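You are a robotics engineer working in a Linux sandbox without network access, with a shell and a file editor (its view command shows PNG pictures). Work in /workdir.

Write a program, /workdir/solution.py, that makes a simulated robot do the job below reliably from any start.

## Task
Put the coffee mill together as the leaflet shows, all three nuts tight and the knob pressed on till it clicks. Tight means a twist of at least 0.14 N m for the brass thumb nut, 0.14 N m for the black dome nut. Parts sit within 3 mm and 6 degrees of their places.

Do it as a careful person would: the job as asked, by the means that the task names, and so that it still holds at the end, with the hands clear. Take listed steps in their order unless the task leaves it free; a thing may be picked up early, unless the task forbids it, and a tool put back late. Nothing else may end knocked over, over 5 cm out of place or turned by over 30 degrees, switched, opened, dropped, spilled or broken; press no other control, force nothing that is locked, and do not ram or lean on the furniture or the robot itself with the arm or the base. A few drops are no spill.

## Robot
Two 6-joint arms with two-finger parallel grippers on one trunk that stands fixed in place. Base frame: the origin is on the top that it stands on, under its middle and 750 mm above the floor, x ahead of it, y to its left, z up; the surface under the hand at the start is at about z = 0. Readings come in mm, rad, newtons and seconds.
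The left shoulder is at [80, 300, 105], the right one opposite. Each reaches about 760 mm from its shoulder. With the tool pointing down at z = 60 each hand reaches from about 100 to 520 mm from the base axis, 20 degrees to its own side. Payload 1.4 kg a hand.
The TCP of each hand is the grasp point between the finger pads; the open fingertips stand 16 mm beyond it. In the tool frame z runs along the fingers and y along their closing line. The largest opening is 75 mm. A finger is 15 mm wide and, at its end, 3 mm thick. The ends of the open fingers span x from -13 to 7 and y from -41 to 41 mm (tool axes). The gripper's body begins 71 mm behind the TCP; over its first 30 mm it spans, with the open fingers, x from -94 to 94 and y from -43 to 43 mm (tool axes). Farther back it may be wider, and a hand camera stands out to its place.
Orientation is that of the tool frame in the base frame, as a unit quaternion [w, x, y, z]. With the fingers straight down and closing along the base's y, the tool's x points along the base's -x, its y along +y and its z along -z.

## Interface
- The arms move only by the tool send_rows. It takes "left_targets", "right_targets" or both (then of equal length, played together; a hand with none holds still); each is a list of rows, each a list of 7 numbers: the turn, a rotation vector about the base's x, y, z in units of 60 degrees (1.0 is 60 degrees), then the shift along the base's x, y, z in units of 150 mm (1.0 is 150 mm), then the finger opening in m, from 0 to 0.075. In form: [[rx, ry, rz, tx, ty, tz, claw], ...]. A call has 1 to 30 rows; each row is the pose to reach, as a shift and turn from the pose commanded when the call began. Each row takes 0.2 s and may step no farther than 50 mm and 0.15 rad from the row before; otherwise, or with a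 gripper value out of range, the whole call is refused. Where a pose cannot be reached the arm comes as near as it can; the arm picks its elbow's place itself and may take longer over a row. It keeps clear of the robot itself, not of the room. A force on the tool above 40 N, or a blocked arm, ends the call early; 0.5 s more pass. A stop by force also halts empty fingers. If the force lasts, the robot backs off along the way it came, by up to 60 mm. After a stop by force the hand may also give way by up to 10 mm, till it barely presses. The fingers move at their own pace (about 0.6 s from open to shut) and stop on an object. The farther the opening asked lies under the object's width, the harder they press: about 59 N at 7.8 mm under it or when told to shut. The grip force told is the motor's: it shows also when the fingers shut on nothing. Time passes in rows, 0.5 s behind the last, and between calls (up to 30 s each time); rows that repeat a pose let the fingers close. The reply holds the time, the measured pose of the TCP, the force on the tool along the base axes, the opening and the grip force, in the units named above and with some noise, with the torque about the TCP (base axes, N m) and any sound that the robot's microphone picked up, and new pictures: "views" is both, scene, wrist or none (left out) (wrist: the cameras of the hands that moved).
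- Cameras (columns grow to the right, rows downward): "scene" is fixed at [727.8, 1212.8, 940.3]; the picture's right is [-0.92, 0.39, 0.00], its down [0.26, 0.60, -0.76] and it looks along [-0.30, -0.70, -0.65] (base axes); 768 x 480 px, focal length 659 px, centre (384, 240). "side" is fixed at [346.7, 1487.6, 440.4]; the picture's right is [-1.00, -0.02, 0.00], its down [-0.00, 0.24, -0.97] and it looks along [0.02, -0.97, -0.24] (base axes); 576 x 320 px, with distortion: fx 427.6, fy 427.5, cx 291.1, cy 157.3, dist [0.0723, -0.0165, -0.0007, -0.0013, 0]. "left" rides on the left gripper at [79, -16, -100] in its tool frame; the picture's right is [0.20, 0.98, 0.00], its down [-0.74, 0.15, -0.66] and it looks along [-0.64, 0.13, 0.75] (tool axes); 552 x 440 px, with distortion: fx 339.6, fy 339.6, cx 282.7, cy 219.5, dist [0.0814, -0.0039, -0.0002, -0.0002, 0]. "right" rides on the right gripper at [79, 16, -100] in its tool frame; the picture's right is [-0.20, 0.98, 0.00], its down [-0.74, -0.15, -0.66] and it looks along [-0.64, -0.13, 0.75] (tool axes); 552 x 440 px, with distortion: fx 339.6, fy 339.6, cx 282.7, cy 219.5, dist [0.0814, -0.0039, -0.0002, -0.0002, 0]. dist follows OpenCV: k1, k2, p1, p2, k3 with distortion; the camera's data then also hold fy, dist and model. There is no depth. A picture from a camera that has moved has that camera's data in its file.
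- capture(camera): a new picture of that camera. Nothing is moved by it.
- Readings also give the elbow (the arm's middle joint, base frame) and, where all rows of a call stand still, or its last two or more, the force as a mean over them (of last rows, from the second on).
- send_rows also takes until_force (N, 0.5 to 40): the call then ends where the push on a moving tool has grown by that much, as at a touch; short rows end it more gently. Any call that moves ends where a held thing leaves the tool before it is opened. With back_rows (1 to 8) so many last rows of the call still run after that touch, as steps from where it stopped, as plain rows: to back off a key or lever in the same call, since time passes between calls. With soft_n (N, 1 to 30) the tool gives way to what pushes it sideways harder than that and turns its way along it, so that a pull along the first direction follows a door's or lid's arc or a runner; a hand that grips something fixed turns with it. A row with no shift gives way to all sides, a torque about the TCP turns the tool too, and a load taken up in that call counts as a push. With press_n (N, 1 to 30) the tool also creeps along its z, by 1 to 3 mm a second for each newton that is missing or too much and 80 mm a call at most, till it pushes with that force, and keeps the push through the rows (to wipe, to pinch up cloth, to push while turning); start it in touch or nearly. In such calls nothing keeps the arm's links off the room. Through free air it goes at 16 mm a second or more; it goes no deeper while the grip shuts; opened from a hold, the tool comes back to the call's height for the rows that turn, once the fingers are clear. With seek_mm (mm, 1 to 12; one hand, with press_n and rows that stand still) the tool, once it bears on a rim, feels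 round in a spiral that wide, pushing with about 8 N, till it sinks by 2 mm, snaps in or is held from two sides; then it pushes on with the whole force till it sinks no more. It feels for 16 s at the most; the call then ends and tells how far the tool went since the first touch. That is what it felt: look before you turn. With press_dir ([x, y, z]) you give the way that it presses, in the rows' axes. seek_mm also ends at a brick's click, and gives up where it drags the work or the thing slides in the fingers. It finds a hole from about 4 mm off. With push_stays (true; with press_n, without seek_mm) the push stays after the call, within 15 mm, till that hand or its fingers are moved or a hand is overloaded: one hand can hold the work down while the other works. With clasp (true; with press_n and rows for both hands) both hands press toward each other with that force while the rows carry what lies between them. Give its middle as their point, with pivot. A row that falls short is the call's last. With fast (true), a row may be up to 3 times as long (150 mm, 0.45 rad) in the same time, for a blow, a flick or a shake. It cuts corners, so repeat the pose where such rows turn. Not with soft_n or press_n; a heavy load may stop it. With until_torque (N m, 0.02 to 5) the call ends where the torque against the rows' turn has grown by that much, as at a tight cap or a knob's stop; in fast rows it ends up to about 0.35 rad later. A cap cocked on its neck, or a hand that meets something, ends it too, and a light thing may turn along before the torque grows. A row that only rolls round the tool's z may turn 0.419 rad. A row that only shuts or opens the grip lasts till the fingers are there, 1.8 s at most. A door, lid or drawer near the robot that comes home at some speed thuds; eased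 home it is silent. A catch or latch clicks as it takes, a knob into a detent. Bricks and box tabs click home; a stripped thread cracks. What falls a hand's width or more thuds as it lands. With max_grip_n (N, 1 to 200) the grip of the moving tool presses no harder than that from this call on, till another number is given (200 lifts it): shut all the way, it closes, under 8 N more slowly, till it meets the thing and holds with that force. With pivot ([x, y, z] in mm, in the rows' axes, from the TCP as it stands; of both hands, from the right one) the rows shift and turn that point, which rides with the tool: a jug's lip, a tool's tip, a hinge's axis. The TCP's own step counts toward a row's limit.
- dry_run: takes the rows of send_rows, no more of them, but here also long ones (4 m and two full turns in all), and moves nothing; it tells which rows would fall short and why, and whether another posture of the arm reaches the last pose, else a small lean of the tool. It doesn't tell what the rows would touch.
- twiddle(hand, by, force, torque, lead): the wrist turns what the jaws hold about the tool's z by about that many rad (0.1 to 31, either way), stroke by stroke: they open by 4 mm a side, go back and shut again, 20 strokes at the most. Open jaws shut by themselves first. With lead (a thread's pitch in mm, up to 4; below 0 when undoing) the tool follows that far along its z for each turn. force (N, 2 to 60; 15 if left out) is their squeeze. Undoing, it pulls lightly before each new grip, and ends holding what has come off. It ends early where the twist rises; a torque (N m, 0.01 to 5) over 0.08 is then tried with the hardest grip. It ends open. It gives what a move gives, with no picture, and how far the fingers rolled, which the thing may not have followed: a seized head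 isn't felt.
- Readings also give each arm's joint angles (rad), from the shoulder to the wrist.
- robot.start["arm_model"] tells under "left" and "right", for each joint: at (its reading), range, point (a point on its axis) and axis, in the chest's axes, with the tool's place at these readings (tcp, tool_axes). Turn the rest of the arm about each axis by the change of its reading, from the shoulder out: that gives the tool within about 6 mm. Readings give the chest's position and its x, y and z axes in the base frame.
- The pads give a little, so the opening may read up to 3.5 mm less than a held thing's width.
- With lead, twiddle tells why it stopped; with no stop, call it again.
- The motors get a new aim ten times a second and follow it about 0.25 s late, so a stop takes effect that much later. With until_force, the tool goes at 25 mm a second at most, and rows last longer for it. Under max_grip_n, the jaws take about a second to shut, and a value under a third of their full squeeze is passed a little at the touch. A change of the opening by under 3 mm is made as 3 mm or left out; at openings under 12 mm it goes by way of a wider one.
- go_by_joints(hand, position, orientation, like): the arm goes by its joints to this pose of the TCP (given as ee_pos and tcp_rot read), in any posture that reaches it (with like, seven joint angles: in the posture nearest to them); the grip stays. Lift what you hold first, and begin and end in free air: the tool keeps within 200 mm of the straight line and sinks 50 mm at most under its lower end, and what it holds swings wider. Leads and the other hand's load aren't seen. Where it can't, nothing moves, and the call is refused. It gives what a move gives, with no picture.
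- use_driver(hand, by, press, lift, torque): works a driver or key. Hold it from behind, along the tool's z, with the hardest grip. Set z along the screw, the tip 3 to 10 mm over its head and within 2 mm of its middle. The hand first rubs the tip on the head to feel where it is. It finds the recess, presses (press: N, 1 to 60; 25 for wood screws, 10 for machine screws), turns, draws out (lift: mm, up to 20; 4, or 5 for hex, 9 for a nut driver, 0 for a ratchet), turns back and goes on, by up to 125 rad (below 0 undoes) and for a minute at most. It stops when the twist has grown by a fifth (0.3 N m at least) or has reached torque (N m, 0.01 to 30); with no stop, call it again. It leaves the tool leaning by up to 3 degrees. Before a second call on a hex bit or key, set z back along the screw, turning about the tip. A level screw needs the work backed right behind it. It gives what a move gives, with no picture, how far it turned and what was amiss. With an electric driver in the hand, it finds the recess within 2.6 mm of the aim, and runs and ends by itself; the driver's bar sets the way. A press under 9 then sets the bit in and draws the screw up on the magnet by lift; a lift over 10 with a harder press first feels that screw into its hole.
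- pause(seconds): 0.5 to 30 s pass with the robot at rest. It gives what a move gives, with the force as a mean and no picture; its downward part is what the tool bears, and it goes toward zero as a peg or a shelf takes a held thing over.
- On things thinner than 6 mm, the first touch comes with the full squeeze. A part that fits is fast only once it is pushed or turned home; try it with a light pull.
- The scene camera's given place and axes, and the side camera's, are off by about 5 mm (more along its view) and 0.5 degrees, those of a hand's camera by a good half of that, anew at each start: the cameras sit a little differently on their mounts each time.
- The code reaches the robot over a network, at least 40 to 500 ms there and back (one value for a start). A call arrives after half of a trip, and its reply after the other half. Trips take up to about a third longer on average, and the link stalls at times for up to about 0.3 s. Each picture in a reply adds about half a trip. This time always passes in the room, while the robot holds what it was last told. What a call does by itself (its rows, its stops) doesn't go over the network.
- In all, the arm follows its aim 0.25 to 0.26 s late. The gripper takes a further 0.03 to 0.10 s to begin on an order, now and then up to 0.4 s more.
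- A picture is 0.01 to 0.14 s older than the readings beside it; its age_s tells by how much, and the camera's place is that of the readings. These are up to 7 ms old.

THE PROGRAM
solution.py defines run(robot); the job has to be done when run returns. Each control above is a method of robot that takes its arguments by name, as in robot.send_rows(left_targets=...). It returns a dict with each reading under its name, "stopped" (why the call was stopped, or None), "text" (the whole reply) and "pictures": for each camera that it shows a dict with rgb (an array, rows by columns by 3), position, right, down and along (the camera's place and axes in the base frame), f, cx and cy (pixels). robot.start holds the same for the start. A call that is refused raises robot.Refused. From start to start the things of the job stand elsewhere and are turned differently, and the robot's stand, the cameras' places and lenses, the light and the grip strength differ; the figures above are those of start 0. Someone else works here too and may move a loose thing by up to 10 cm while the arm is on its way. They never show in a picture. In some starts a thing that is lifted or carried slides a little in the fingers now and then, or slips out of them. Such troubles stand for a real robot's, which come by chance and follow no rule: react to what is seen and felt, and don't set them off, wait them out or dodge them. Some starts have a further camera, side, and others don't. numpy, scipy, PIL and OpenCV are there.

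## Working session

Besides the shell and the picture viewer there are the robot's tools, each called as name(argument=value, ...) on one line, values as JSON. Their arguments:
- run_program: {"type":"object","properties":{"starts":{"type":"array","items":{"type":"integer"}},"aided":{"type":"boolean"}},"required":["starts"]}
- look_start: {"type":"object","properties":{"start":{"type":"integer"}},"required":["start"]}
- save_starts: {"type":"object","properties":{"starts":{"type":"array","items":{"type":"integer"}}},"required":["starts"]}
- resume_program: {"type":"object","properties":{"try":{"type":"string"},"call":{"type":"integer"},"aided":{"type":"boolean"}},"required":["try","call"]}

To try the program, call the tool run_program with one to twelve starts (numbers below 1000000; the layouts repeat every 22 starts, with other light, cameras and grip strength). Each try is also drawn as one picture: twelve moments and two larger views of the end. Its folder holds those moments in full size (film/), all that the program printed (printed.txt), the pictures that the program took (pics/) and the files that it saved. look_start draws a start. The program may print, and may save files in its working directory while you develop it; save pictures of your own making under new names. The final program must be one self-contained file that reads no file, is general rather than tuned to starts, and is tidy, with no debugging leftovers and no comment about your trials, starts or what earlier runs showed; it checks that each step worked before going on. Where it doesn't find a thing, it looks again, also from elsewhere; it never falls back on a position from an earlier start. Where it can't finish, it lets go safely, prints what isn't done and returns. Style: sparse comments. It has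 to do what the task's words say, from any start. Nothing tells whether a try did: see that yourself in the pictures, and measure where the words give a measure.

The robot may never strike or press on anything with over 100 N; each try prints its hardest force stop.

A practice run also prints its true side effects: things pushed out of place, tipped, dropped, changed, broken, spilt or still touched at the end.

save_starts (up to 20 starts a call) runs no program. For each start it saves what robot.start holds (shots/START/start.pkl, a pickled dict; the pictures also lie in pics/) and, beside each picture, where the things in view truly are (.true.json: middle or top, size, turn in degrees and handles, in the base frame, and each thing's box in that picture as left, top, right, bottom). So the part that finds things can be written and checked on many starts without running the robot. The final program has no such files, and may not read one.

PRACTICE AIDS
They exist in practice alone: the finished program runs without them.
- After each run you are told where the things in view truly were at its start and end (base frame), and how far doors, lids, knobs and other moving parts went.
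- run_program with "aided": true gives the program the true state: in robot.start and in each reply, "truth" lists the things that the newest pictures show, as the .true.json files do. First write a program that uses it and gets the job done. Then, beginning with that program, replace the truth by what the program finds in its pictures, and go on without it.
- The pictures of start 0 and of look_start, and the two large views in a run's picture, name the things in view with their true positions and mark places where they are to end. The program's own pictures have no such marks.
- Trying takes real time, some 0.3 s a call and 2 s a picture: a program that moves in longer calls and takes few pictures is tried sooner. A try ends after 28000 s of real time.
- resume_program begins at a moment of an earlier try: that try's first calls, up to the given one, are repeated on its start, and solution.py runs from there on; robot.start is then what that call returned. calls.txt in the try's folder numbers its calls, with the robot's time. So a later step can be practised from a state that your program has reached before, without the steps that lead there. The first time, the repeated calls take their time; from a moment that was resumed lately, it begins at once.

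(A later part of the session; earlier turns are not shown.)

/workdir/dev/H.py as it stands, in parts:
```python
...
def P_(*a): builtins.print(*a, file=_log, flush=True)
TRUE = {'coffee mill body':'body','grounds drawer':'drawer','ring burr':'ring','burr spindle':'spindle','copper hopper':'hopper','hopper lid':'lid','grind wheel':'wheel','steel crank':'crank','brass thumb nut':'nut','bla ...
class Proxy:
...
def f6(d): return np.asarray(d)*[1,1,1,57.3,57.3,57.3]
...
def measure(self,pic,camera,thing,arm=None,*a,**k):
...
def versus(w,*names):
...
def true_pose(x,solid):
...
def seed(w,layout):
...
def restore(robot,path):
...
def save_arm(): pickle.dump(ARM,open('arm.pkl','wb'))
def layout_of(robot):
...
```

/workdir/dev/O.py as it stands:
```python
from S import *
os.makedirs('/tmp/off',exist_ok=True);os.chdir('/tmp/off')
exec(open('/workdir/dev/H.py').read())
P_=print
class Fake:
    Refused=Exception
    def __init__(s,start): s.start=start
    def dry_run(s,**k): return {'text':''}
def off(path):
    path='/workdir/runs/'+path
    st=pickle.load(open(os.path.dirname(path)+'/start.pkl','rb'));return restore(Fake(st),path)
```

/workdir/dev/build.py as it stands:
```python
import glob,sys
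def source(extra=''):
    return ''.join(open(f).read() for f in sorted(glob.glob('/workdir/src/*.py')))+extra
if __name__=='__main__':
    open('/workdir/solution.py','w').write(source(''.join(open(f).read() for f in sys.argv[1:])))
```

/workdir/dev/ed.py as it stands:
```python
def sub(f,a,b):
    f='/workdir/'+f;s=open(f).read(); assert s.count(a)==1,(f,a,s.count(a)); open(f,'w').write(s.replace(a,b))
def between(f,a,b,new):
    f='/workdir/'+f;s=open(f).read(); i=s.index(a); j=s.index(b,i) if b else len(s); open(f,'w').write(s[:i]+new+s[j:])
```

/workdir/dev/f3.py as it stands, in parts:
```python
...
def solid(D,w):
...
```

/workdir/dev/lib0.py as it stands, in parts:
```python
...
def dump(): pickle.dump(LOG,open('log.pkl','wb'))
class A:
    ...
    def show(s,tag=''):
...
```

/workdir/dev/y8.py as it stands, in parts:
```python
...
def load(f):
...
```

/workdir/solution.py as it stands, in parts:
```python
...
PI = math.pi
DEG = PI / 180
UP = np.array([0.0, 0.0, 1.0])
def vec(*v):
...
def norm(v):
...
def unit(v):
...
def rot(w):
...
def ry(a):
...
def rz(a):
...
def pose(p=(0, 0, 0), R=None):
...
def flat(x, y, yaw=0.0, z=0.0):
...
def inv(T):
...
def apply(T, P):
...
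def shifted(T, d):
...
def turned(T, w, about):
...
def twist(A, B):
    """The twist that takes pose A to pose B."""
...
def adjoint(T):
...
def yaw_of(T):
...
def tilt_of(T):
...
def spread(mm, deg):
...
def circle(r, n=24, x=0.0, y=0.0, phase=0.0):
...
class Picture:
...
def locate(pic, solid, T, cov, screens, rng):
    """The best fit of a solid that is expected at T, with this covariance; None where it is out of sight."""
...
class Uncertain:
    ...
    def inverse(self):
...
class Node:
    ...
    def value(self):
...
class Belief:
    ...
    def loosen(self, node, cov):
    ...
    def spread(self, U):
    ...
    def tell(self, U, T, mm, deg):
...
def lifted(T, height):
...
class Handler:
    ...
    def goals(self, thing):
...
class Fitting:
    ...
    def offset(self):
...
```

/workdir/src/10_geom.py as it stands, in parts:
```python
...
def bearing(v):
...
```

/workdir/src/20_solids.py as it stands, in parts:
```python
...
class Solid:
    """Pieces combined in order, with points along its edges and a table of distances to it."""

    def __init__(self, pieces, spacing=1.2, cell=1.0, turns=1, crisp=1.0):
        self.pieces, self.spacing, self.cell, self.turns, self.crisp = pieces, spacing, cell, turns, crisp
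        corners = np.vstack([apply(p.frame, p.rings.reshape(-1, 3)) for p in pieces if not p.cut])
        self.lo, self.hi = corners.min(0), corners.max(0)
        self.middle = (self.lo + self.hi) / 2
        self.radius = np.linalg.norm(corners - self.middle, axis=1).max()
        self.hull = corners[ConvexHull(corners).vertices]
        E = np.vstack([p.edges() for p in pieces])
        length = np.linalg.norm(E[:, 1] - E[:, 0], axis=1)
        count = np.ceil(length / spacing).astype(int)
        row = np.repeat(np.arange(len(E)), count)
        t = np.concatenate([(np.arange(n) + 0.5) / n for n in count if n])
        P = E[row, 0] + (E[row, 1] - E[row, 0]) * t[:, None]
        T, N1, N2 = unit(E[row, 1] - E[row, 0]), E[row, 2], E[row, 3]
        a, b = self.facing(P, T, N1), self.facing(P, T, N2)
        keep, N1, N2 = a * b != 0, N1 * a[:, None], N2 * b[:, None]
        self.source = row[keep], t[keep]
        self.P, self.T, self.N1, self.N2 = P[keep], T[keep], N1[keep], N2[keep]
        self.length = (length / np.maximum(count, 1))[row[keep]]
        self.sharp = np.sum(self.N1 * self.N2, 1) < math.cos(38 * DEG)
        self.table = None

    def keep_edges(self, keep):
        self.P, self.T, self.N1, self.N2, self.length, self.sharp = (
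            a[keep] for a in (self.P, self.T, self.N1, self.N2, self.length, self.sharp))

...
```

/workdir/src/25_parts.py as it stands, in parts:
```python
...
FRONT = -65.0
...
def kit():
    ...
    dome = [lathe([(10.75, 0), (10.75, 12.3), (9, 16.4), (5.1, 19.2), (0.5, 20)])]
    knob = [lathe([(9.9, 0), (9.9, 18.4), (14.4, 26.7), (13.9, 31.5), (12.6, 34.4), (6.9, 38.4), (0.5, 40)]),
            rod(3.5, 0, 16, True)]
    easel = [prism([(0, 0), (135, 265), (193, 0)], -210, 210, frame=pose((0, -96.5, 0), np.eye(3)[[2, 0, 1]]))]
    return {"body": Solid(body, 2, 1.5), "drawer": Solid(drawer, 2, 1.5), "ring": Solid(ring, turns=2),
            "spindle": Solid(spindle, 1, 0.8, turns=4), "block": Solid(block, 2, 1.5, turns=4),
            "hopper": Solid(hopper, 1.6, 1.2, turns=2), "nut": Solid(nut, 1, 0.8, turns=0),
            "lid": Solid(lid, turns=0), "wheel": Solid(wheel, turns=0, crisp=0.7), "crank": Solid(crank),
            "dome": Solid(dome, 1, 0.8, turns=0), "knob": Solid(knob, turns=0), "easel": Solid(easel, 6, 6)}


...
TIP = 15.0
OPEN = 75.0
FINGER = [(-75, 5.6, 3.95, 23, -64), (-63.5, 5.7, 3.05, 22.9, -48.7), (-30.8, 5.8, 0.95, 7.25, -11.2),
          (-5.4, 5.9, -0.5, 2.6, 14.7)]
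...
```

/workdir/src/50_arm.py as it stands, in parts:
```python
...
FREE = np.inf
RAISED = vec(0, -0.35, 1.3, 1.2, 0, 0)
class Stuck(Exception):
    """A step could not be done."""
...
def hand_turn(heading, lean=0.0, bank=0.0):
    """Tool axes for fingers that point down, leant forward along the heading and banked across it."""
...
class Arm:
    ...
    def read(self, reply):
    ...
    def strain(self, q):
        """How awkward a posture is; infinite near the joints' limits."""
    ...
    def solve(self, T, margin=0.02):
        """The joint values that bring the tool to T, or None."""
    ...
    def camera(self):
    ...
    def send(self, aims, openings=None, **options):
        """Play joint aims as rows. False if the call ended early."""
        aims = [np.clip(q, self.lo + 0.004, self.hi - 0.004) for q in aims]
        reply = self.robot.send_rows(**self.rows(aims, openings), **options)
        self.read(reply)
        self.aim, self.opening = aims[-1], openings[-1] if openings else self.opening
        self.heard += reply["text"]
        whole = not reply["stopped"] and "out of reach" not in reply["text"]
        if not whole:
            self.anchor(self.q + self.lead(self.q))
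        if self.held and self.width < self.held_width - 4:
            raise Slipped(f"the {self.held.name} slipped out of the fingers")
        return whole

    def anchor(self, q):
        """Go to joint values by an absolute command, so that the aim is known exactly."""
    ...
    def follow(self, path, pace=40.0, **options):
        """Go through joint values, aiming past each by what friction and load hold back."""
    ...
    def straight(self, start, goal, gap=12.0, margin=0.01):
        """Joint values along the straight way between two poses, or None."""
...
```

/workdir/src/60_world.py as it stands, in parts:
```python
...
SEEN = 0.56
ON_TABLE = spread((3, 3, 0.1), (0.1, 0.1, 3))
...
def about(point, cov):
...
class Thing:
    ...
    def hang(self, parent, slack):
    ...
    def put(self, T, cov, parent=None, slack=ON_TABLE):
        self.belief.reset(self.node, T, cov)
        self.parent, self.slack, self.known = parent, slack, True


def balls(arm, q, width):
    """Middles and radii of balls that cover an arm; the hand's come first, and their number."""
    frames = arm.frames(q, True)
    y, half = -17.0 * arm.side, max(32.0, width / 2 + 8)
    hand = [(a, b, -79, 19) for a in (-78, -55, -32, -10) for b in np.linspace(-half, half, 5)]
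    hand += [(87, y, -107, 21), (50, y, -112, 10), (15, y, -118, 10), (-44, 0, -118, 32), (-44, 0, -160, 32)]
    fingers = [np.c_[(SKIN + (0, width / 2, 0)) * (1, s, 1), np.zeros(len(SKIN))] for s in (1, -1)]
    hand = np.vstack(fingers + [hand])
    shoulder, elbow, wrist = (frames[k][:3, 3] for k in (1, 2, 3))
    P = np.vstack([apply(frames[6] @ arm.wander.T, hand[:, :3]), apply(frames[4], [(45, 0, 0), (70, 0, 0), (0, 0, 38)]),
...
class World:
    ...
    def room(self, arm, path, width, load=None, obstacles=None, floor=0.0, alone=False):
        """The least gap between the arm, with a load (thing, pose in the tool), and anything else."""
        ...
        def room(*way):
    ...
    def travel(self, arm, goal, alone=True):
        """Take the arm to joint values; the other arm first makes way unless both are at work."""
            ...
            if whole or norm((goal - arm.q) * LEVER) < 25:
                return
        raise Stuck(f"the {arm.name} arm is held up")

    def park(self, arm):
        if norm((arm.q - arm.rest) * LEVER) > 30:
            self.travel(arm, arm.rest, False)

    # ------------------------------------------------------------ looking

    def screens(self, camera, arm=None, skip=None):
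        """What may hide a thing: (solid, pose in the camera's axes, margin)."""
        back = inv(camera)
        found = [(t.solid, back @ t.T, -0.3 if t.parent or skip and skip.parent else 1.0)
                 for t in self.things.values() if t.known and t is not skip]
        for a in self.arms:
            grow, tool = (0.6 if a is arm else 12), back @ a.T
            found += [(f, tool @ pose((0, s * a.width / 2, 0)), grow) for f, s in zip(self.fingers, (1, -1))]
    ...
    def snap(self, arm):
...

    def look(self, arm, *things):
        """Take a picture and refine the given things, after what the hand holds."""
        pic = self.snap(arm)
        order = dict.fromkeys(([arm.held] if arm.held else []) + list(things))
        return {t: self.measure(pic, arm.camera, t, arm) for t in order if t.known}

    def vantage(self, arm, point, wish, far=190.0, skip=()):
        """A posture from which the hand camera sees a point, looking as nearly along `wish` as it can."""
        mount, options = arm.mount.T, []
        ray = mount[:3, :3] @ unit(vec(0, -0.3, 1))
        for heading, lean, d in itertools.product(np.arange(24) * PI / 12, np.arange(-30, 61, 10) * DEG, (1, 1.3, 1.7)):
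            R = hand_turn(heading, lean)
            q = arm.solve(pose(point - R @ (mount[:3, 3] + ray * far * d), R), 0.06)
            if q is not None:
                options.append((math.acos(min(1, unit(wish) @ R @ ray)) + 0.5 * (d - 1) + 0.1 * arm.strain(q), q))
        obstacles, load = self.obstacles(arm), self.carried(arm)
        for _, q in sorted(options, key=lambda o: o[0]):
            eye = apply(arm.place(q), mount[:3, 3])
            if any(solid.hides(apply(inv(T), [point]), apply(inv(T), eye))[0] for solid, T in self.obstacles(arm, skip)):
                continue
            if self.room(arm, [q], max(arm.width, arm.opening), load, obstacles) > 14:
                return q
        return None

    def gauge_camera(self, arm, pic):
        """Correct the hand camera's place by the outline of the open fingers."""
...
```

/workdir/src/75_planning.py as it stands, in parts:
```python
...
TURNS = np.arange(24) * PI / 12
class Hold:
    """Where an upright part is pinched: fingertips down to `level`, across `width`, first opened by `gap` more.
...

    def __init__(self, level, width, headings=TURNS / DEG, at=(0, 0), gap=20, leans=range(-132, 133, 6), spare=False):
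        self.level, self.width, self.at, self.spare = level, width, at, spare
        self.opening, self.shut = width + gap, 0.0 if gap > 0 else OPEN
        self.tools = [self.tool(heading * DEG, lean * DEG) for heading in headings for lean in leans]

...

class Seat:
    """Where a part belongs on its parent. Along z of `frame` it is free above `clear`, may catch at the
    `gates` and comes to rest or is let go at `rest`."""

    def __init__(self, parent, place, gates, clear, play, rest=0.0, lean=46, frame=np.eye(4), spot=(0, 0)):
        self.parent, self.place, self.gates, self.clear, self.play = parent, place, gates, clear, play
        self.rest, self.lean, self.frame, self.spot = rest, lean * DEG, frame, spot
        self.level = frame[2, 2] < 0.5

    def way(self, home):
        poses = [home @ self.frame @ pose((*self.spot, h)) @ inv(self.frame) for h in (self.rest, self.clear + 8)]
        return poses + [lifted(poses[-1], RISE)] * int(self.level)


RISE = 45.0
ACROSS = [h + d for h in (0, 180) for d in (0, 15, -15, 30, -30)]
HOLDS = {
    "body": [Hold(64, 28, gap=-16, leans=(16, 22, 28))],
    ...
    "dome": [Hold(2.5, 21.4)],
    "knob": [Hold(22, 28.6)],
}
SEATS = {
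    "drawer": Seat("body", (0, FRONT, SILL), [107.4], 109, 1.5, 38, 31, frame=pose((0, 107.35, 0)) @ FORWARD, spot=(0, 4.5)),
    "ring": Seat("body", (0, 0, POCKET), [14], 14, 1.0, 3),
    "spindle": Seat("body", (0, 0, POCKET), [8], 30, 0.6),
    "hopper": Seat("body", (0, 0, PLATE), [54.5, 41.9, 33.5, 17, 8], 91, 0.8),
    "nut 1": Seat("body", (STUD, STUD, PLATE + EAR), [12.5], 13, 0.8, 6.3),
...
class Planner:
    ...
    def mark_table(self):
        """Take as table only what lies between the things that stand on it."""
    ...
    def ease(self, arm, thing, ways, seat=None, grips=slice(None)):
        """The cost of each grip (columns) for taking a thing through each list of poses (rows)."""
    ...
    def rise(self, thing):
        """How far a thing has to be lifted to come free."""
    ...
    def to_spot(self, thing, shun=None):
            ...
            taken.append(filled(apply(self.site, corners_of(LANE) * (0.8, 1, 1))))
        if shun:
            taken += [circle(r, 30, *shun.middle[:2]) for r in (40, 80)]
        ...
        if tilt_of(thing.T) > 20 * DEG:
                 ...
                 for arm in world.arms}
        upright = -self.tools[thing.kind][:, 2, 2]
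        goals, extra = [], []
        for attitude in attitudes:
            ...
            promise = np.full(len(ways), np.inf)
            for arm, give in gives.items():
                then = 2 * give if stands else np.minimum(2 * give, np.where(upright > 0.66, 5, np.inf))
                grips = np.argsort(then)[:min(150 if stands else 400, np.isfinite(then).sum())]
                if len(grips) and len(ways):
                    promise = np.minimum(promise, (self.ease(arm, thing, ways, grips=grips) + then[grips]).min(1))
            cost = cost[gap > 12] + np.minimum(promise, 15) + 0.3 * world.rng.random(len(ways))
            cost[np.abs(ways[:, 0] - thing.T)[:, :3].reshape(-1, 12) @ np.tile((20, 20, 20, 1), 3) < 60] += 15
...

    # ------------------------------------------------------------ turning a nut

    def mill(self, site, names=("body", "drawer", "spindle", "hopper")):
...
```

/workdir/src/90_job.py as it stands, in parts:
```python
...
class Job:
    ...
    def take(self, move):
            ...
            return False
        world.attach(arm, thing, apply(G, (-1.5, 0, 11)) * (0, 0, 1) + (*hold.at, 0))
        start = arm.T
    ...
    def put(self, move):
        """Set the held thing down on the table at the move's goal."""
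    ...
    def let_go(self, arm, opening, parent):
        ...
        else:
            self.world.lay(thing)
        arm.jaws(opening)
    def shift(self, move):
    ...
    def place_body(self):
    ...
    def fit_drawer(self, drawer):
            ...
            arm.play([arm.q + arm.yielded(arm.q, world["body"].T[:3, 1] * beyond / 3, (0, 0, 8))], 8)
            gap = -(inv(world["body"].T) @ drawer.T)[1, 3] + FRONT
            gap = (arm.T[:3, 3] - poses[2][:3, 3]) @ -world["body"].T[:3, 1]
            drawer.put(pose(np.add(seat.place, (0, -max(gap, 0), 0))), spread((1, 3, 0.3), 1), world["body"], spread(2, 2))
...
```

```bash
cd /workdir/dev && python - <<'E'
from ed import *
f='src/20_solids.py'
sub(f,'''    def __init__(self, pieces, spacing=1.2, cell=1.0, turns=1, crisp=1.0):
        self.pieces, self.spacing, self.cell, self.turns, self.crisp = pieces, spacing, cell, turns, crisp
''','''    def __init__(self, pieces, spacing=1.2, cell=1.0, turns=1, crisp=1.0, tilts=(0,)):
        self.pieces, self.cell, self.turns, self.crisp, self.tilts = pieces, cell, turns, crisp, np.array(tilts) * DEG
''')
sub(f,'''    def keep_edges(''','''    def resting(self, x, y, yaw, tilt=0.0):
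        """The pose in which it lies on the table with its middle over (x, y)."""
        R = rz(yaw) @ ry(tilt)
        return pose((*(vec(x, y) - R[:2] @ self.middle), -(self.hull @ R[2]).min()), R)

    def sliding(self, T, mm, deg):
        """The covariance for having slid and turned on the table."""
        A = adjoint(inv(T) @ pose(apply(T, self.middle)))
        return A @ spread((mm, mm, 0.1), (0.1, 0.1, deg)) @ A.T

    def keep_edges(''')
sub('src/25_parts.py','"knob": Solid(knob, turns=0)','"knob": Solid(knob, turns=0, tilts=(80.4, 0))')
f='src/60_world.py'
sub(f,'''        self.parent, self.slack, self.known = parent, slack, True
''','''        self.parent, self.slack, self.known = parent, slack, True

    def lay(self, T, mm):
        """Note that it lies on the table about as T has it."""
        tilt = min(self.solid.tilts, key=lambda t: abs(t - tilt_of(T)))
        yaw = bearing(T[:3, 2]) if math.sin(tilt) > 0.1 else bearing(T[:3, 1]) - PI / 2
        T = self.solid.resting(*apply(T, self.solid.middle)[:2], yaw, tilt)
        self.put(T, self.solid.sliding(T, mm, 4), None, self.solid.sliding(T, 3, 4))

    def on(self, other):
        return self is other or isinstance(self.parent, Thing) and self.parent.on(other)
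''')
sub(f,'''    # ------------------------------------------------------------ looking
''','''    def rise(self, arm, height):
        """Lift the hand straight up, or as nearly so as the arm allows."""
        for way in (UP, unit(UP - arm.T[:3, 2]), -arm.T[:3, 2]):
            for share in (1, 0.7):
                path = arm.straight(arm.T, shifted(arm.T, way * height * share), 9, 0.005)
                if path:
                    arm.follow(path, 10)
                    return

    def attach(self, arm, thing, point):
        """Note that the fingers have shut on a point of a thing, which centres and squares it."""
        thing.hang(arm, about(point, spread(1.2, 2.5)))
        arm.held, arm.held_width = thing, arm.width
        T = thing.node.T
        at_point = inv(T) @ pose(apply(T, point))
        A = adjoint(at_point)
        self.belief.loosen(thing.node, A @ spread((0.4, 2, 0.3), (1.5, 0.5, 2)) @ A.T)
        U, axis = thing.node.value() @ at_point, T[:3, 2]
        square = pose(U.T[:3, 3] * (1, 0, 1), rot(np.cross(axis, unit(axis * (1, 0, 1)))))
        self.belief.tell(U, square, (FREE, 0.3, FREE), (1.0 if abs(axis[1]) < 0.2 else FREE, FREE, FREE))

    def spin(self, yaw):
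        """Note that the spindle has been turned so that the crank points about this way."""
        node = self["spindle"].node
        node.T = node.T @ flat(0, 0, yaw - yaw_of(self["crank"].T))
        self.belief.loosen(node, spread(0.0, (0, 0, 10)))

    # ------------------------------------------------------------ looking
''')
between(f,"    def look(self, arm","    def vantage(",'''    def sight(self, pic, arm, thing):
        """Measure a thing; where it isn't as expected, allow for a greater shift."""
        return (self.measure(pic, arm.camera, thing, arm) or
                self.measure(pic, arm.camera, thing, arm, 16 * thing.slack, SEEN + 0.08))

    def look(self, arm, *things, keen=()):
        """Take a picture and refine what the hand holds, then the given things, large ones first."""
        pic, things = self.snap(arm), sorted({*things, *keen} - {arm.held}, key=lambda t: (-t.solid.radius, t.name))
        fits = {arm.held: self.sight(pic, arm, arm.held)} if arm.held else {}
        for t in things:
            if t.known:
                fits[t] = self.sight(pic, arm, t) if t in keen else self.measure(pic, arm.camera, t, arm)
        return fits

    def near(self, point):
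        return [t for t in self.things.values() if t.known and t.name != "easel" and not (t.done and t.name == "ring")
                and norm((t.middle - point) * (1, 1, 0.5)) < 130 + t.solid.radius]

    def watch(self, arm, part=None, surely=False):
        """Look at what the hand holds and, with a part of the mill given, at the mill."""
        mill = [t for t in self.things.values() if part and t.on(self["body"])]
        mill = [t for t in mill if t.name != "ring" or not self["hopper"].done]
        fits = self.look(arm, *mill, keen=[part] * surely)
        if surely and not any(fits.get(t) for t in mill) and not self.check(arm, self["body"]):
            raise Stuck("the mill is not where it was")

    def check(self, arm, thing):
        """Whether a thing is about where it was thought to be; if not, it counts as lost."""
        if self.look(arm, *self.near(thing.middle), keen=[thing]).get(thing):
            return True
        back, toward = arm.q, unit((thing.middle - arm.base[:3, 3]) * (1, 1, 0))
        for side in (0.7, -0.7):
            q = self.vantage(arm, thing.middle, rz(side) @ toward - 1.2 * UP, 130 + thing.solid.radius, [thing])
            if q is not None:
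                self.travel(arm, q, False)
                if self.look(arm, *self.near(thing.middle), keen=[thing]).get(thing):
                    self.travel(arm, back, False)
                    return True
        thing.known = False
        return False

''')
sub('src/50_arm.py',"self.width < self.held_width - 4","abs(self.width - self.held_width) > 5")
f='src/90_job.py'
sub(f,"self.world.lay(thing)","thing.lay(thing.T, 2)")
sub(f,'''            gap = -(inv(world["body"].T) @ drawer.T)[1, 3] + FRONT
''','')
f='src/75_planning.py'
sub(f,"    # ------------------------------------------------------------ turning a nut\n",'''    def pushing(self, drawer, only=None):
        """An arm and its tool poses (above, before the knob, with the drawer shut) to push the drawer in."""
        world, options = self.world, []
        home, obstacles = world["body"].T @ pose(SEATS["drawer"].place), world.obstacles(skip=[drawer])
        before = home @ pose((0, min(0, (inv(home) @ drawer.T)[1, 3]) - 12, 0))
        for arm, heading, lean in itertools.product([only] if only else world.arms, (0, PI), range(-24, 37, 6)):
            G = turned(PUSHER.tool(heading, lean * DEG), vec(10 * DEG, 0, 0), vec(0, -31, 13))
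            poses = [lifted(before @ G, RISE), before @ G, home @ G]
            path = [arm.solve(T, 0.05) for T in poses]
            if all(q is not None for q in path) and world.room(arm, path, 0, None, obstacles, alone=True) > 2:
                options.append((max(arm.strain(q) for q in path) + (lean * DEG) ** 2, arm, poses))
        if not options:
            raise Stuck("the drawer cannot be pushed in")
        return min(options, key=lambda o: o[0])[1:]

    # ------------------------------------------------------------ turning a nut
''')
sub(f,"SEATS = {","PUSHER = Hold(13, 0, (), (0, -31))\nSEATS = {")
sub(f,'''    "knob": [Hold(22, 28.6)],''','''    "knob": [Hold(22, 28.6), Hold(-6, 40, (0, 180), (0, 20), 16, range(-42, 49, 6), True, LYING)],''')
sub(f,"RISE = 45.0\n","RISE = 45.0\nLYING = pose(R=[(0, 0, -1), (-1, 0, 0), (0, 1, 0)])\n")
between(f,"    def __init__(self, level","class Seat",'''    def __init__(self, level, width, headings=TURNS / DEG, at=(0, 0), gap=20, leans=range(-132, 133, 6), spare=False,
                 frame=np.eye(4)):
        self.level, self.width, self.at, self.spare, self.frame = level, width, at, spare, frame
        self.opening, self.shut = width + gap, 0.0 if gap > 0 else OPEN
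        self.tools = [self.tool(heading * DEG, lean * DEG) for heading in headings for lean in leans]

    def tool(self, heading, lean):
        R = hand_turn(heading, lean)
        p = vec(*self.at, 0) - R @ PAD
        p[2] = self.level - min(R[2] @ (x, 0, TIP) for x in (-5.4, 5.9))
        return self.frame @ pose(p, R)


''')
sub('src/25_parts.py',"OPEN = 75.0\n","PAD = vec(-1.5, 0, 11)\nOPEN = 75.0\n")
sub('src/90_job.py',"apply(G, (-1.5, 0, 11)) * (0, 0, 1) + (*hold.at, 0))","apply(G, PAD))")
sub(f,'''            for arm, give in gives.items():
                then = 2 * give if stands else np.minimum(2 * give, np.where(upright > 0.66, 5, np.inf))
''','''            for arm, give in gives.items():
                then = 2 * give
                if not stands and goals:
                    some = np.array(goals[:400])
                    then = np.minimum(then, 3 + self.ease(arm, thing, np.stack([some, lifted(some, RISE)], 1)).min(0))
''')
sub(f,"        upright = -self.tools[thing.kind][:, 2, 2]\n","")
E
cat > F0.py <<'E'
# ---- stub finder (truth) and tracing
def tr(cls,name,show=lambda s,r,*a,**k:''):
    f=getattr(cls,name)
    def g(s,*a,**k):
        r=f(s,*a,**k)
        try: x=show(s,r,*a,**k)
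        except Exception as e: x='?'+repr(e)
        if x is not None: P_(' ',name,x)
        return r
    setattr(cls,name,g)
def pol(w,T): d=T[:3,3]-w.left.base[:3,3];return '%d/%d/%d'%(math.hypot(*d[:2]),bearing(d)/DEG,yaw_of(T)/DEG)
def mv(m): return m and '%s %s w%.0f lean%.0f q%s'%(m.thing.name,m.arm.name,m.hold.width,math.acos(-m.G[2,2])/DEG,m.arm.solve(m.thing.T@m.G,0))
tr(Planner,'to_seat',lambda s,r,t:mv(r) or 'none '+t.name)
tr(Planner,'to_spot',lambda s,r,t,*a:r and mv(r)+' to '+pol(s.world,r.goal)+' tilt%d'%(tilt_of(r.goal)/DEG) or 'none '+t.name)
tr(Planner,'choose_site',lambda s,r:(r,pol(s.world,s.world['body'].T),pol(s.world,s.site)))
tr(Job,'take',lambda s,r,m:(r,m.thing.name,m.arm.width,'call',s.world.robot.n,'t',s.world.robot.last['time_s'],versus(s.world,m.thing.name)))
tr(Job,'put',lambda s,r,m:(m.thing.name,f6(twist(m.goal,m.thing.T)).round(1),versus(s.world,m.thing.name)))
tr(Job,'seated',lambda s,r,a,t,*k:(r,t.name,t.node.T[:3,3]-SEATS[t.name].place,'tilt %.1f'%(tilt_of(t.node.T)/DEG),versus(s.world,t.name)))
tr(Fitting,'sink',lambda s,r,h:'%.1f %s F%s'%(h,f6(s.offset()).round(1),s.arm.force))
tr(Fitting,'peck',lambda s,r,g:(g,r,f6(s.offset()).round(1)))
tr(Fitting,'press',lambda s,r:(r,f6(s.offset()).round(1)))
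tr(Turning,'stroke',lambda s,r,a,b,f,*k:'%d>%d f%s tq %.2f w%.1f'%(a/DEG,b/DEG,f,r,s.arm.width))
tr(Turning,'tighten',lambda s,r:(r,s.thing.name,s.arm.name,s.G[2,2]))
if 'Finder' not in globals():
  class Finder:
    def __init__(s,w): s.world=w
    def survey(s):
        w=s.world;seed(w,layout_of(w.robot))
        for a in w.arms:
            w.gauge_camera(a,Picture(w.robot.start['pictures'][a.name]));a.anchor(a.q);a.follow([a.q+vec(0,-.15,-.09,0,0,0),RAISED+a.q*(1,0,0,0,0,0)])
        for n in ('easel',):
            if not w[n].known: w[n].put(flat(600,400,-PI/2),ON_TABLE)
        w.park(w.right);a=w.left
        for t in (w['body'],w['drawer']):
            q=w.vantage(a,t.middle,unit((t.middle-a.base[:3,3])*(1,1,0))-1.3*UP,260,[t]);w.travel(a,q);w.look(a,*w.near(t.middle),keen=[t])
        s.turn(w['knob'],w['knob'].middle)
    def turn(s,t,m):
        w=s.world;a=w.left if m[1]>-50 else w.right;q=w.vantage(a,m,unit((m-a.base[:3,3])*(1,1,0))-1.3*UP,200,[t])
        if q is None: q=vec(bearing(m-a.base[:3,3])+.8,.15,1.64,1.21,-1,1.85)
        w.travel(a,q);pic=w.snap(a);best=[]
        for tilt in t.solid.tilts:
          for y in TURNS if tilt else [0]:
            T=t.solid.resting(m[0],m[1],y,tilt);t.put(T,t.solid.sliding(T,2,6));U=a.camera().inverse()@t.tool()
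            f=locate(pic,t.solid,U.T,w.belief.spread(U),w.screens(a.camera().T,a,t),w.rng)
            if f: best.append((f.score,T))
        sc,T=max(best,key=lambda b:b[0]);t.lay(T,2);w.sight(pic,a,t);P_('knob',sc,bearing(T[:3,2])/DEG,[x['yaw'] for x in w.robot.truth if x['name']=='crank knob'])
    def find_lost(s):
        w=s.world
        for t in w.things.values():
            if t.known: continue
            for a in w.arms: w.park(a)
            old=w.robot.truth;new=w.robot.capture(camera='scene')['truth']
            c=[x for x in new+old if TRUE.get(x['name'])==t.kind and not any(o.known and o.kind==t.kind and norm(o.middle-x['centre'])<12 for o in w.things.values())]
            P_('LOST',t.name,t.middle,c[:1])
            if not c: raise Stuck('stub cannot find '+t.name)
            if t.name=='knob': s.turn(t,vec(*c[0]['centre']))
            elif t.name=='spindle': w['block'].lay(flat(*c[0]['centre'][:2],c[0]['yaw']*DEG),2);t.known=True
            else: t.lay(true_pose(c[0],t.solid),2)
def ck(w,name,job):
    S=dict(n=w.robot.n,cov=w.belief.cov,nodes=[(n.T,n.total) for n in w.belief.nodes],site=job.planner.site,table=job.planner.table,
      things={k:(t.parent and t.parent.name,t.known,t.done,t.slack) for k,t in w.things.items()},
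      arms=[(a.q,a.aim,a.bias,a.visited,a.opening,a.held and a.held.name,(a.held_width,a.load)) for a in w.arms])
    pickle.dump(S,open('ck_%s.pkl'%name.replace(' ',''),'wb'));save_arm(); P_('== CK',name,'call',w.robot.n,'t',w.robot.last['time_s'],'real %.0f'%(time.time()-w.robot.t0))
def make_job(robot,path=None):
    if path:
        w=restore(robot,path);S=pickle.load(open(path,'rb'));job=Job.__new__(Job);job.world=w;job.planner=Planner(w);job.finder=Finder(w);job.planner.site,job.planner.table=S['site'],S['table']
    else:
        pickle.dump(robot.start,open('start.pkl','wb'));job=Job(Proxy(robot))
    return job
E
cat > x9.py <<'E'
def run(robot):
    import traceback
    job=make_job(robot);w=job.world
    try:
        job.finder.survey();job.planner.mark_table();ck(w,'survey',job);job.place_body();ck(w,'body',job)
        job.fit_drawer(w['drawer']);ck(w,'drawer',job);print('drawer',w['drawer'].done)
    except Stuck as e: P_(traceback.format_exc());print('STUCK',e)
E
cd .. && python dev/build.py dev/H.py dev/F0.py dev/x9.py && python -c "
import ast;ast.parse(open('solution.py').read())" && python -m pyflakes solution.py 2>/dev/null | head; cd dev; export OMP_NUM_THREADS=1 OPENBLAS_NUM_THREADS=1 && (timeout 570 python p1.py 0 1 5 > /tmp/a.txt 2>&1 & timeout 570 python p1.py 17 18 21 > /tmp/b.txt 2>&1; wait; cat /tmp/a.txt /tmp/b.txt)
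```

```text
0 site 405/-14/-42> t8 [l crank>284/-71/135] dr:l6 ri:l24 sp:l18 ho:l29 [l nut 1>474/18/-59] nu:l24 (l97) nu:l24 (l180) li:l24 wh:l24 cr:l24 do:l24 (l127) [l knob>162/3/-27L] [l knob>167/-4/47L] [l knob>445/19/14] kn:l29 t31
1 site 225/35/-3>280/1/180 t7 dr:l6 ri:l6 sp:l11 ho:l24 nu:l11 (l142) nu:l11 (l187) li:l18 wh:l18 cr:l18 do:l24 (l142) [l knob>157/62/34L] [l knob>402/63/59] kn:l24 t23
5 site 363/-23/-143> t7 [l hopper>551/-67/119] dr:l0 ri:l18 sp:l18 ho:l29 nu:l18 (l157) nu:l29 (l127) li:l24 wh:l24 cr:l18 do:r42 (l135) [l knob>483/16/134L] kn:l29 t22
17 site 172/16/90>280/1/180 t38 [l ring>416/-59/-59] dr:l6 ri:l11 sp:l18 ho:l29 nu:l11 (l142) nu:l11 (l187) li:l18 wh:l18 cr:l18 do:l18 (l142) [l knob>161/91/73L] [l knob>361/85/90] kn:l24 t56
18 site 234/72/-161>380/-66/165 t49 dr:l6 ri:l11 sp:l18 ho:l42 nu:l11 (l135) nu:l18 (l135) li:l24 wh:r18 cr:l18 do:l24 (l142) [l knob>279/-28/-109L] [l knob>369/-31/145L] kn:l29 t70
21 site 346/-14/124> t7 [l nut 1>271/6/-150] dr:l24 ri:l6 sp:l18 [l hopper>457/31/45] ho:l24 nu:l11 (l195) nu:l36 (l210) li:l24 wh:l18 cr:l18 do:l18 (l127) [l knob>551/31/156L] kn:l29 t22
```

```bash
cd /workdir
python dev/build.py dev/H.py dev/F0.py dev/x9.py && tail -8 solution.py && wc -l src/*.py
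```

```text
    return job
def run(robot):
    import traceback
    job=make_job(robot);w=job.world
    try:
        job.finder.survey();job.planner.mark_table();ck(w,'survey',job);job.place_body();ck(w,'body',job)
        job.fit_drawer(w['drawer']);ck(w,'drawer',job);print('drawer',w['drawer'].done)
    except Stuck as e: P_(traceback.format_exc());print('STUCK',e)
   138 src/10_geom.py
   168 src/20_solids.py
    76 src/25_parts.py
   206 src/30_vision.py
    81 src/40_belief.py
   267 src/50_arm.py
   326 src/60_world.py
   429 src/75_planning.py
   183 src/80_handling.py
   244 src/90_job.py
  2118 total
```

run_program(starts=[4,7,10,16], aided=true)

```text
start 4: the program ran to its end; ended at 11 s after 5 calls; force stops 0; side effects: none; picture: runs/024_start4/film.png
truly, at the start (base frame, mm): coffee mill body middle [224.0, 349.0, 47.0], turned -79.0 degrees; grounds drawer middle [164.0, 546.0, 21.0], turned 91.0 degrees; ring burr middle [-6.0, 101.0, 11.0], turned -131.0 degrees; burr spindle middle [144.0, 178.0, 63.0], turned -94.0 degrees; copper hopper middle [241.0, 719.0, 23.0], turned 14.0 degrees; hopper lid middle [362.0, 5.0, 7.0], turned -62.0 degrees; grind wheel middle [384.0, 114.0, 5.0], turned 79.0 degrees; steel crank middle [237.0, 106.0, 12.0], turned -178.0 degrees; brass thumb nut middle [360.0, 541.0, 8.0], turned -50.0 degrees; brass thumb nut middle [439.0, 595.0, 8.0], turned -44.0 degrees; black dome nut middle [359.0, 242.0, 10.0], turned 169.0 degrees; crank knob middle [474.0, 520.0, 13.0], turned 11.0 degrees; ring shelf middle [341.0, -320.0, 6.0], turned -90.0 degrees; leaflet middle [549.0, 258.0, 133.0], turned -95.0 degrees; wooden pillar middle [176.0, -330.0, 60.0], turned -90.0 degrees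; ring shelf middle [218.0, -215.0, 6.0], turned -90.0 degrees
truly, at the end (base frame, mm): coffee mill body middle [224.0, 349.0, 47.0], turned -79.0 degrees; grounds drawer middle [164.0, 546.0, 21.0], turned 91.0 degrees; ring burr middle [-6.0, 101.0, 11.0], turned -131.0 degrees; burr spindle middle [144.0, 178.0, 63.0], turned -94.0 degrees; copper hopper middle [241.0, 719.0, 23.0], turned 14.0 degrees; hopper lid middle [362.0, 5.0, 7.0], turned -62.0 degrees; grind wheel middle [384.0, 114.0, 5.0], turned 79.0 degrees; steel crank middle [237.0, 106.0, 12.0], turned -178.0 degrees; brass thumb nut middle [360.0, 541.0, 8.0], turned -50.0 degrees; brass thumb nut middle [439.0, 595.0, 8.0], turned -44.0 degrees; black dome nut middle [359.0, 242.0, 10.0], turned 169.0 degrees; crank knob middle [474.0, 520.0, 13.0], turned 11.0 degrees; wooden pillar middle [176.0, -430.0, 60.0], turned -90.0 degrees; wooden pillar middle [176.0, -380.0, 60.0], turned -90.0 degrees; wooden pillar middle [176.0, -330.0, 60.0], turned -90.0 degrees; leaflet middle [549.0, 258.0, 133.0], turned -95.0 degrees
STUCK the left hand cannot reach

start 7: the program ran to its end; ended at 135 s after 75 calls; force stops 0; side effects: none; picture: runs/024_start7/film.png
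truly, at the start (base frame, mm): coffee mill body middle [295.0, 343.0, 47.0], turned 75.0 degrees; grounds drawer middle [126.0, 547.0, 21.0], turned -57.0 degrees; ring burr middle [307.0, 132.0, 11.0], turned -87.0 degrees; burr spindle middle [130.0, 155.0, 63.0], turned -102.0 degrees; copper hopper middle [95.0, 775.0, 23.0], turned 45.0 degrees; hopper lid middle [198.0, -95.0, 7.0], turned -35.0 degrees; grind wheel middle [168.0, 31.0, 5.0], turned 66.0 degrees; steel crank middle [369.0, 10.0, 12.0], turned -161.0 degrees; brass thumb nut middle [343.0, 512.0, 8.0], turned -96.0 degrees; brass thumb nut middle [297.0, 560.0, 8.0], turned -168.0 degrees; black dome nut middle [242.0, 138.0, 10.0], turned 58.0 degrees; crank knob middle [303.0, 789.0, 13.0], turned 74.0 degrees; leaflet middle [523.0, 281.0, 133.0], turned -94.0 degrees; ring shelf middle [341.0, -370.0, 6.0], turned -90.0 degrees; wooden pillar middle [228.0, -380.0, 60.0], turned -90.0 degrees; wooden pillar middle [228.0, -430.0, 60.0], turned -90.0 degrees
truly, at the end (base frame, mm): coffee mill body middle [314.0, 274.0, 47.0], turned 165.0 degrees; grounds drawer middle [322.0, 301.0, 31.0], turned 165.0 degrees; ring burr middle [307.0, 132.0, 11.0], turned -87.0 degrees; burr spindle middle [130.0, 155.0, 63.0], turned -102.0 degrees; copper hopper middle [95.0, 775.0, 23.0], turned 45.0 degrees; hopper lid middle [198.0, -95.0, 7.0], turned -35.0 degrees; grind wheel middle [168.0, 31.0, 5.0], turned 66.0 degrees; steel crank middle [369.0, 10.0, 12.0], turned -161.0 degrees; brass thumb nut middle [343.0, 512.0, 8.0], turned -96.0 degrees; brass thumb nut middle [297.0, 560.0, 8.0], turned -168.0 degrees; black dome nut middle [242.0, 138.0, 10.0], turned 58.0 degrees; crank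 knob middle [303.0, 789.0, 13.0], turned 74.0 degrees; leaflet middle [523.0, 281.0, 133.0], turned -94.0 degrees; spindle block middle [130.0, 155.0, 7.0], turned -102.0 degrees; wooden pillar middle [228.0, -430.0, 60.0], turned -90.0 degrees; wooden pillar middle [228.0, -480.0, 60.0], turned -90.0 degrees
drawer True

start 10: the program ran to its end; ended at 210 s after 111 calls; force stops 0; side effects: none; picture: runs/024_start10/film.png
truly, at the start (base frame, mm): coffee mill body middle [387.0, 111.0, 47.0], turned -130.0 degrees; grounds drawer middle [319.0, 387.0, 21.0], turned -17.0 degrees; ring burr middle [285.0, 17.0, 11.0], turned 50.0 degrees; burr spindle middle [151.0, 80.0, 63.0], turned -120.0 degrees; copper hopper middle [485.0, 572.0, 23.0], turned -174.0 degrees; hopper lid middle [112.0, -145.0, 7.0], turned 75.0 degrees; grind wheel middle [92.0, -5.0, 5.0], turned 137.0 degrees; steel crank middle [280.0, 209.0, 12.0], turned -131.0 degrees; brass thumb nut middle [511.0, 424.0, 8.0], turned 83.0 degrees; brass thumb nut middle [708.0, 454.0, 8.0], turned 92.0 degrees; black dome nut middle [-77.0, -48.0, 10.0], turned 24.0 degrees; crank knob middle [511.0, 248.0, 13.0], turned 113.0 degrees; spindle block middle [151.0, 80.0, 7.0], turned -120.0 degrees; leaflet middle [558.0, -34.0, 133.0], turned -132.0 degrees; ring shelf middle [-92.0, -361.0, 6.0], turned -135.0 degrees; ring shelf middle [-104.0, -200.0, 6.0], turned -135.0 degrees
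truly, at the end (base frame, mm): coffee mill body middle [388.0, 110.0, 47.0], turned -130.0 degrees; grounds drawer middle [367.0, 129.0, 31.0], turned -130.0 degrees; ring burr middle [285.0, 17.0, 11.0], turned 50.0 degrees; burr spindle middle [151.0, 80.0, 63.0], turned -120.0 degrees; copper hopper middle [485.0, 572.0, 23.0], turned -174.0 degrees; hopper lid middle [112.0, -145.0, 7.0], turned 75.0 degrees; grind wheel middle [92.0, -5.0, 5.0], turned 137.0 degrees; steel crank middle [220.0, -56.0, 12.0], turned 120.0 degrees; brass thumb nut middle [511.0, 424.0, 8.0], turned 83.0 degrees; brass thumb nut middle [708.0, 454.0, 8.0], turned 92.0 degrees; black dome nut middle [-77.0, -48.0, 10.0], turned 24.0 degrees; crank knob middle [511.0, 248.0, 13.0], turned 113.0 degrees; spindle block middle [151.0, 80.0, 7.0], turned -120.0 degrees; leaflet middle [558.0, -34.0, 133.0], turned -132.0 degrees
drawer True

start 16: the program ran to its end; ended at 140 s after 77 calls; force stops 0; side effects: none; picture: runs/024_start16/film.png
truly, at the start (base frame, mm): coffee mill body middle [381.0, 154.0, 47.0], turned 3.0 degrees; grounds drawer middle [208.0, 355.0, 21.0], turned 70.0 degrees; ring burr middle [151.0, -32.0, 11.0], turned 94.0 degrees; burr spindle middle [161.0, 174.0, 63.0], turned -146.0 degrees; copper hopper middle [450.0, 548.0, 23.0], turned -180.0 degrees; hopper lid middle [107.0, -145.0, 7.0], turned 38.0 degrees; grind wheel middle [24.0, 139.0, 5.0], turned 6.0 degrees; steel crank middle [216.0, 56.0, 12.0], turned -63.0 degrees; brass thumb nut middle [414.0, 302.0, 8.0], turned -122.0 degrees; brass thumb nut middle [668.0, 327.0, 8.0], turned -3.0 degrees; black dome nut middle [99.0, 53.0, 10.0], turned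 51.0 degrees; crank knob middle [369.0, 369.0, 13.0], turned -130.0 degrees; spindle block middle [161.0, 174.0, 7.0], turned -146.0 degrees; leaflet middle [499.0, -77.0, 133.0], turned -132.0 degrees; ring shelf middle [-92.0, -361.0, 6.0], turned -135.0 degrees
truly, at the end (base frame, mm): coffee mill body middle [377.0, 173.0, 47.0], turned -15.0 degrees; grounds drawer middle [370.0, 146.0, 31.0], turned -15.0 degrees; ring burr middle [151.0, -32.0, 11.0], turned 94.0 degrees; burr spindle middle [161.0, 174.0, 63.0], turned -146.0 degrees; copper hopper middle [450.0, 548.0, 23.0], turned -180.0 degrees; hopper lid middle [107.0, -145.0, 7.0], turned 38.0 degrees; grind wheel middle [24.0, 139.0, 5.0], turned 6.0 degrees; steel crank middle [216.0, 56.0, 12.0], turned -63.0 degrees; brass thumb nut middle [414.0, 302.0, 8.0], turned -122.0 degrees; brass thumb nut middle [668.0, 327.0, 8.0], turned -3.0 degrees; black dome nut middle [99.0, 53.0, 10.0], turned 51.0 degrees; crank knob middle [369.0, 369.0, 13.0], turned -130.0 degrees; leaflet middle [499.0, -77.0, 133.0], turned -132.0 degrees; spindle block middle [161.0, 174.0, 7.0], turned -146.0 degrees
drawer True
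```

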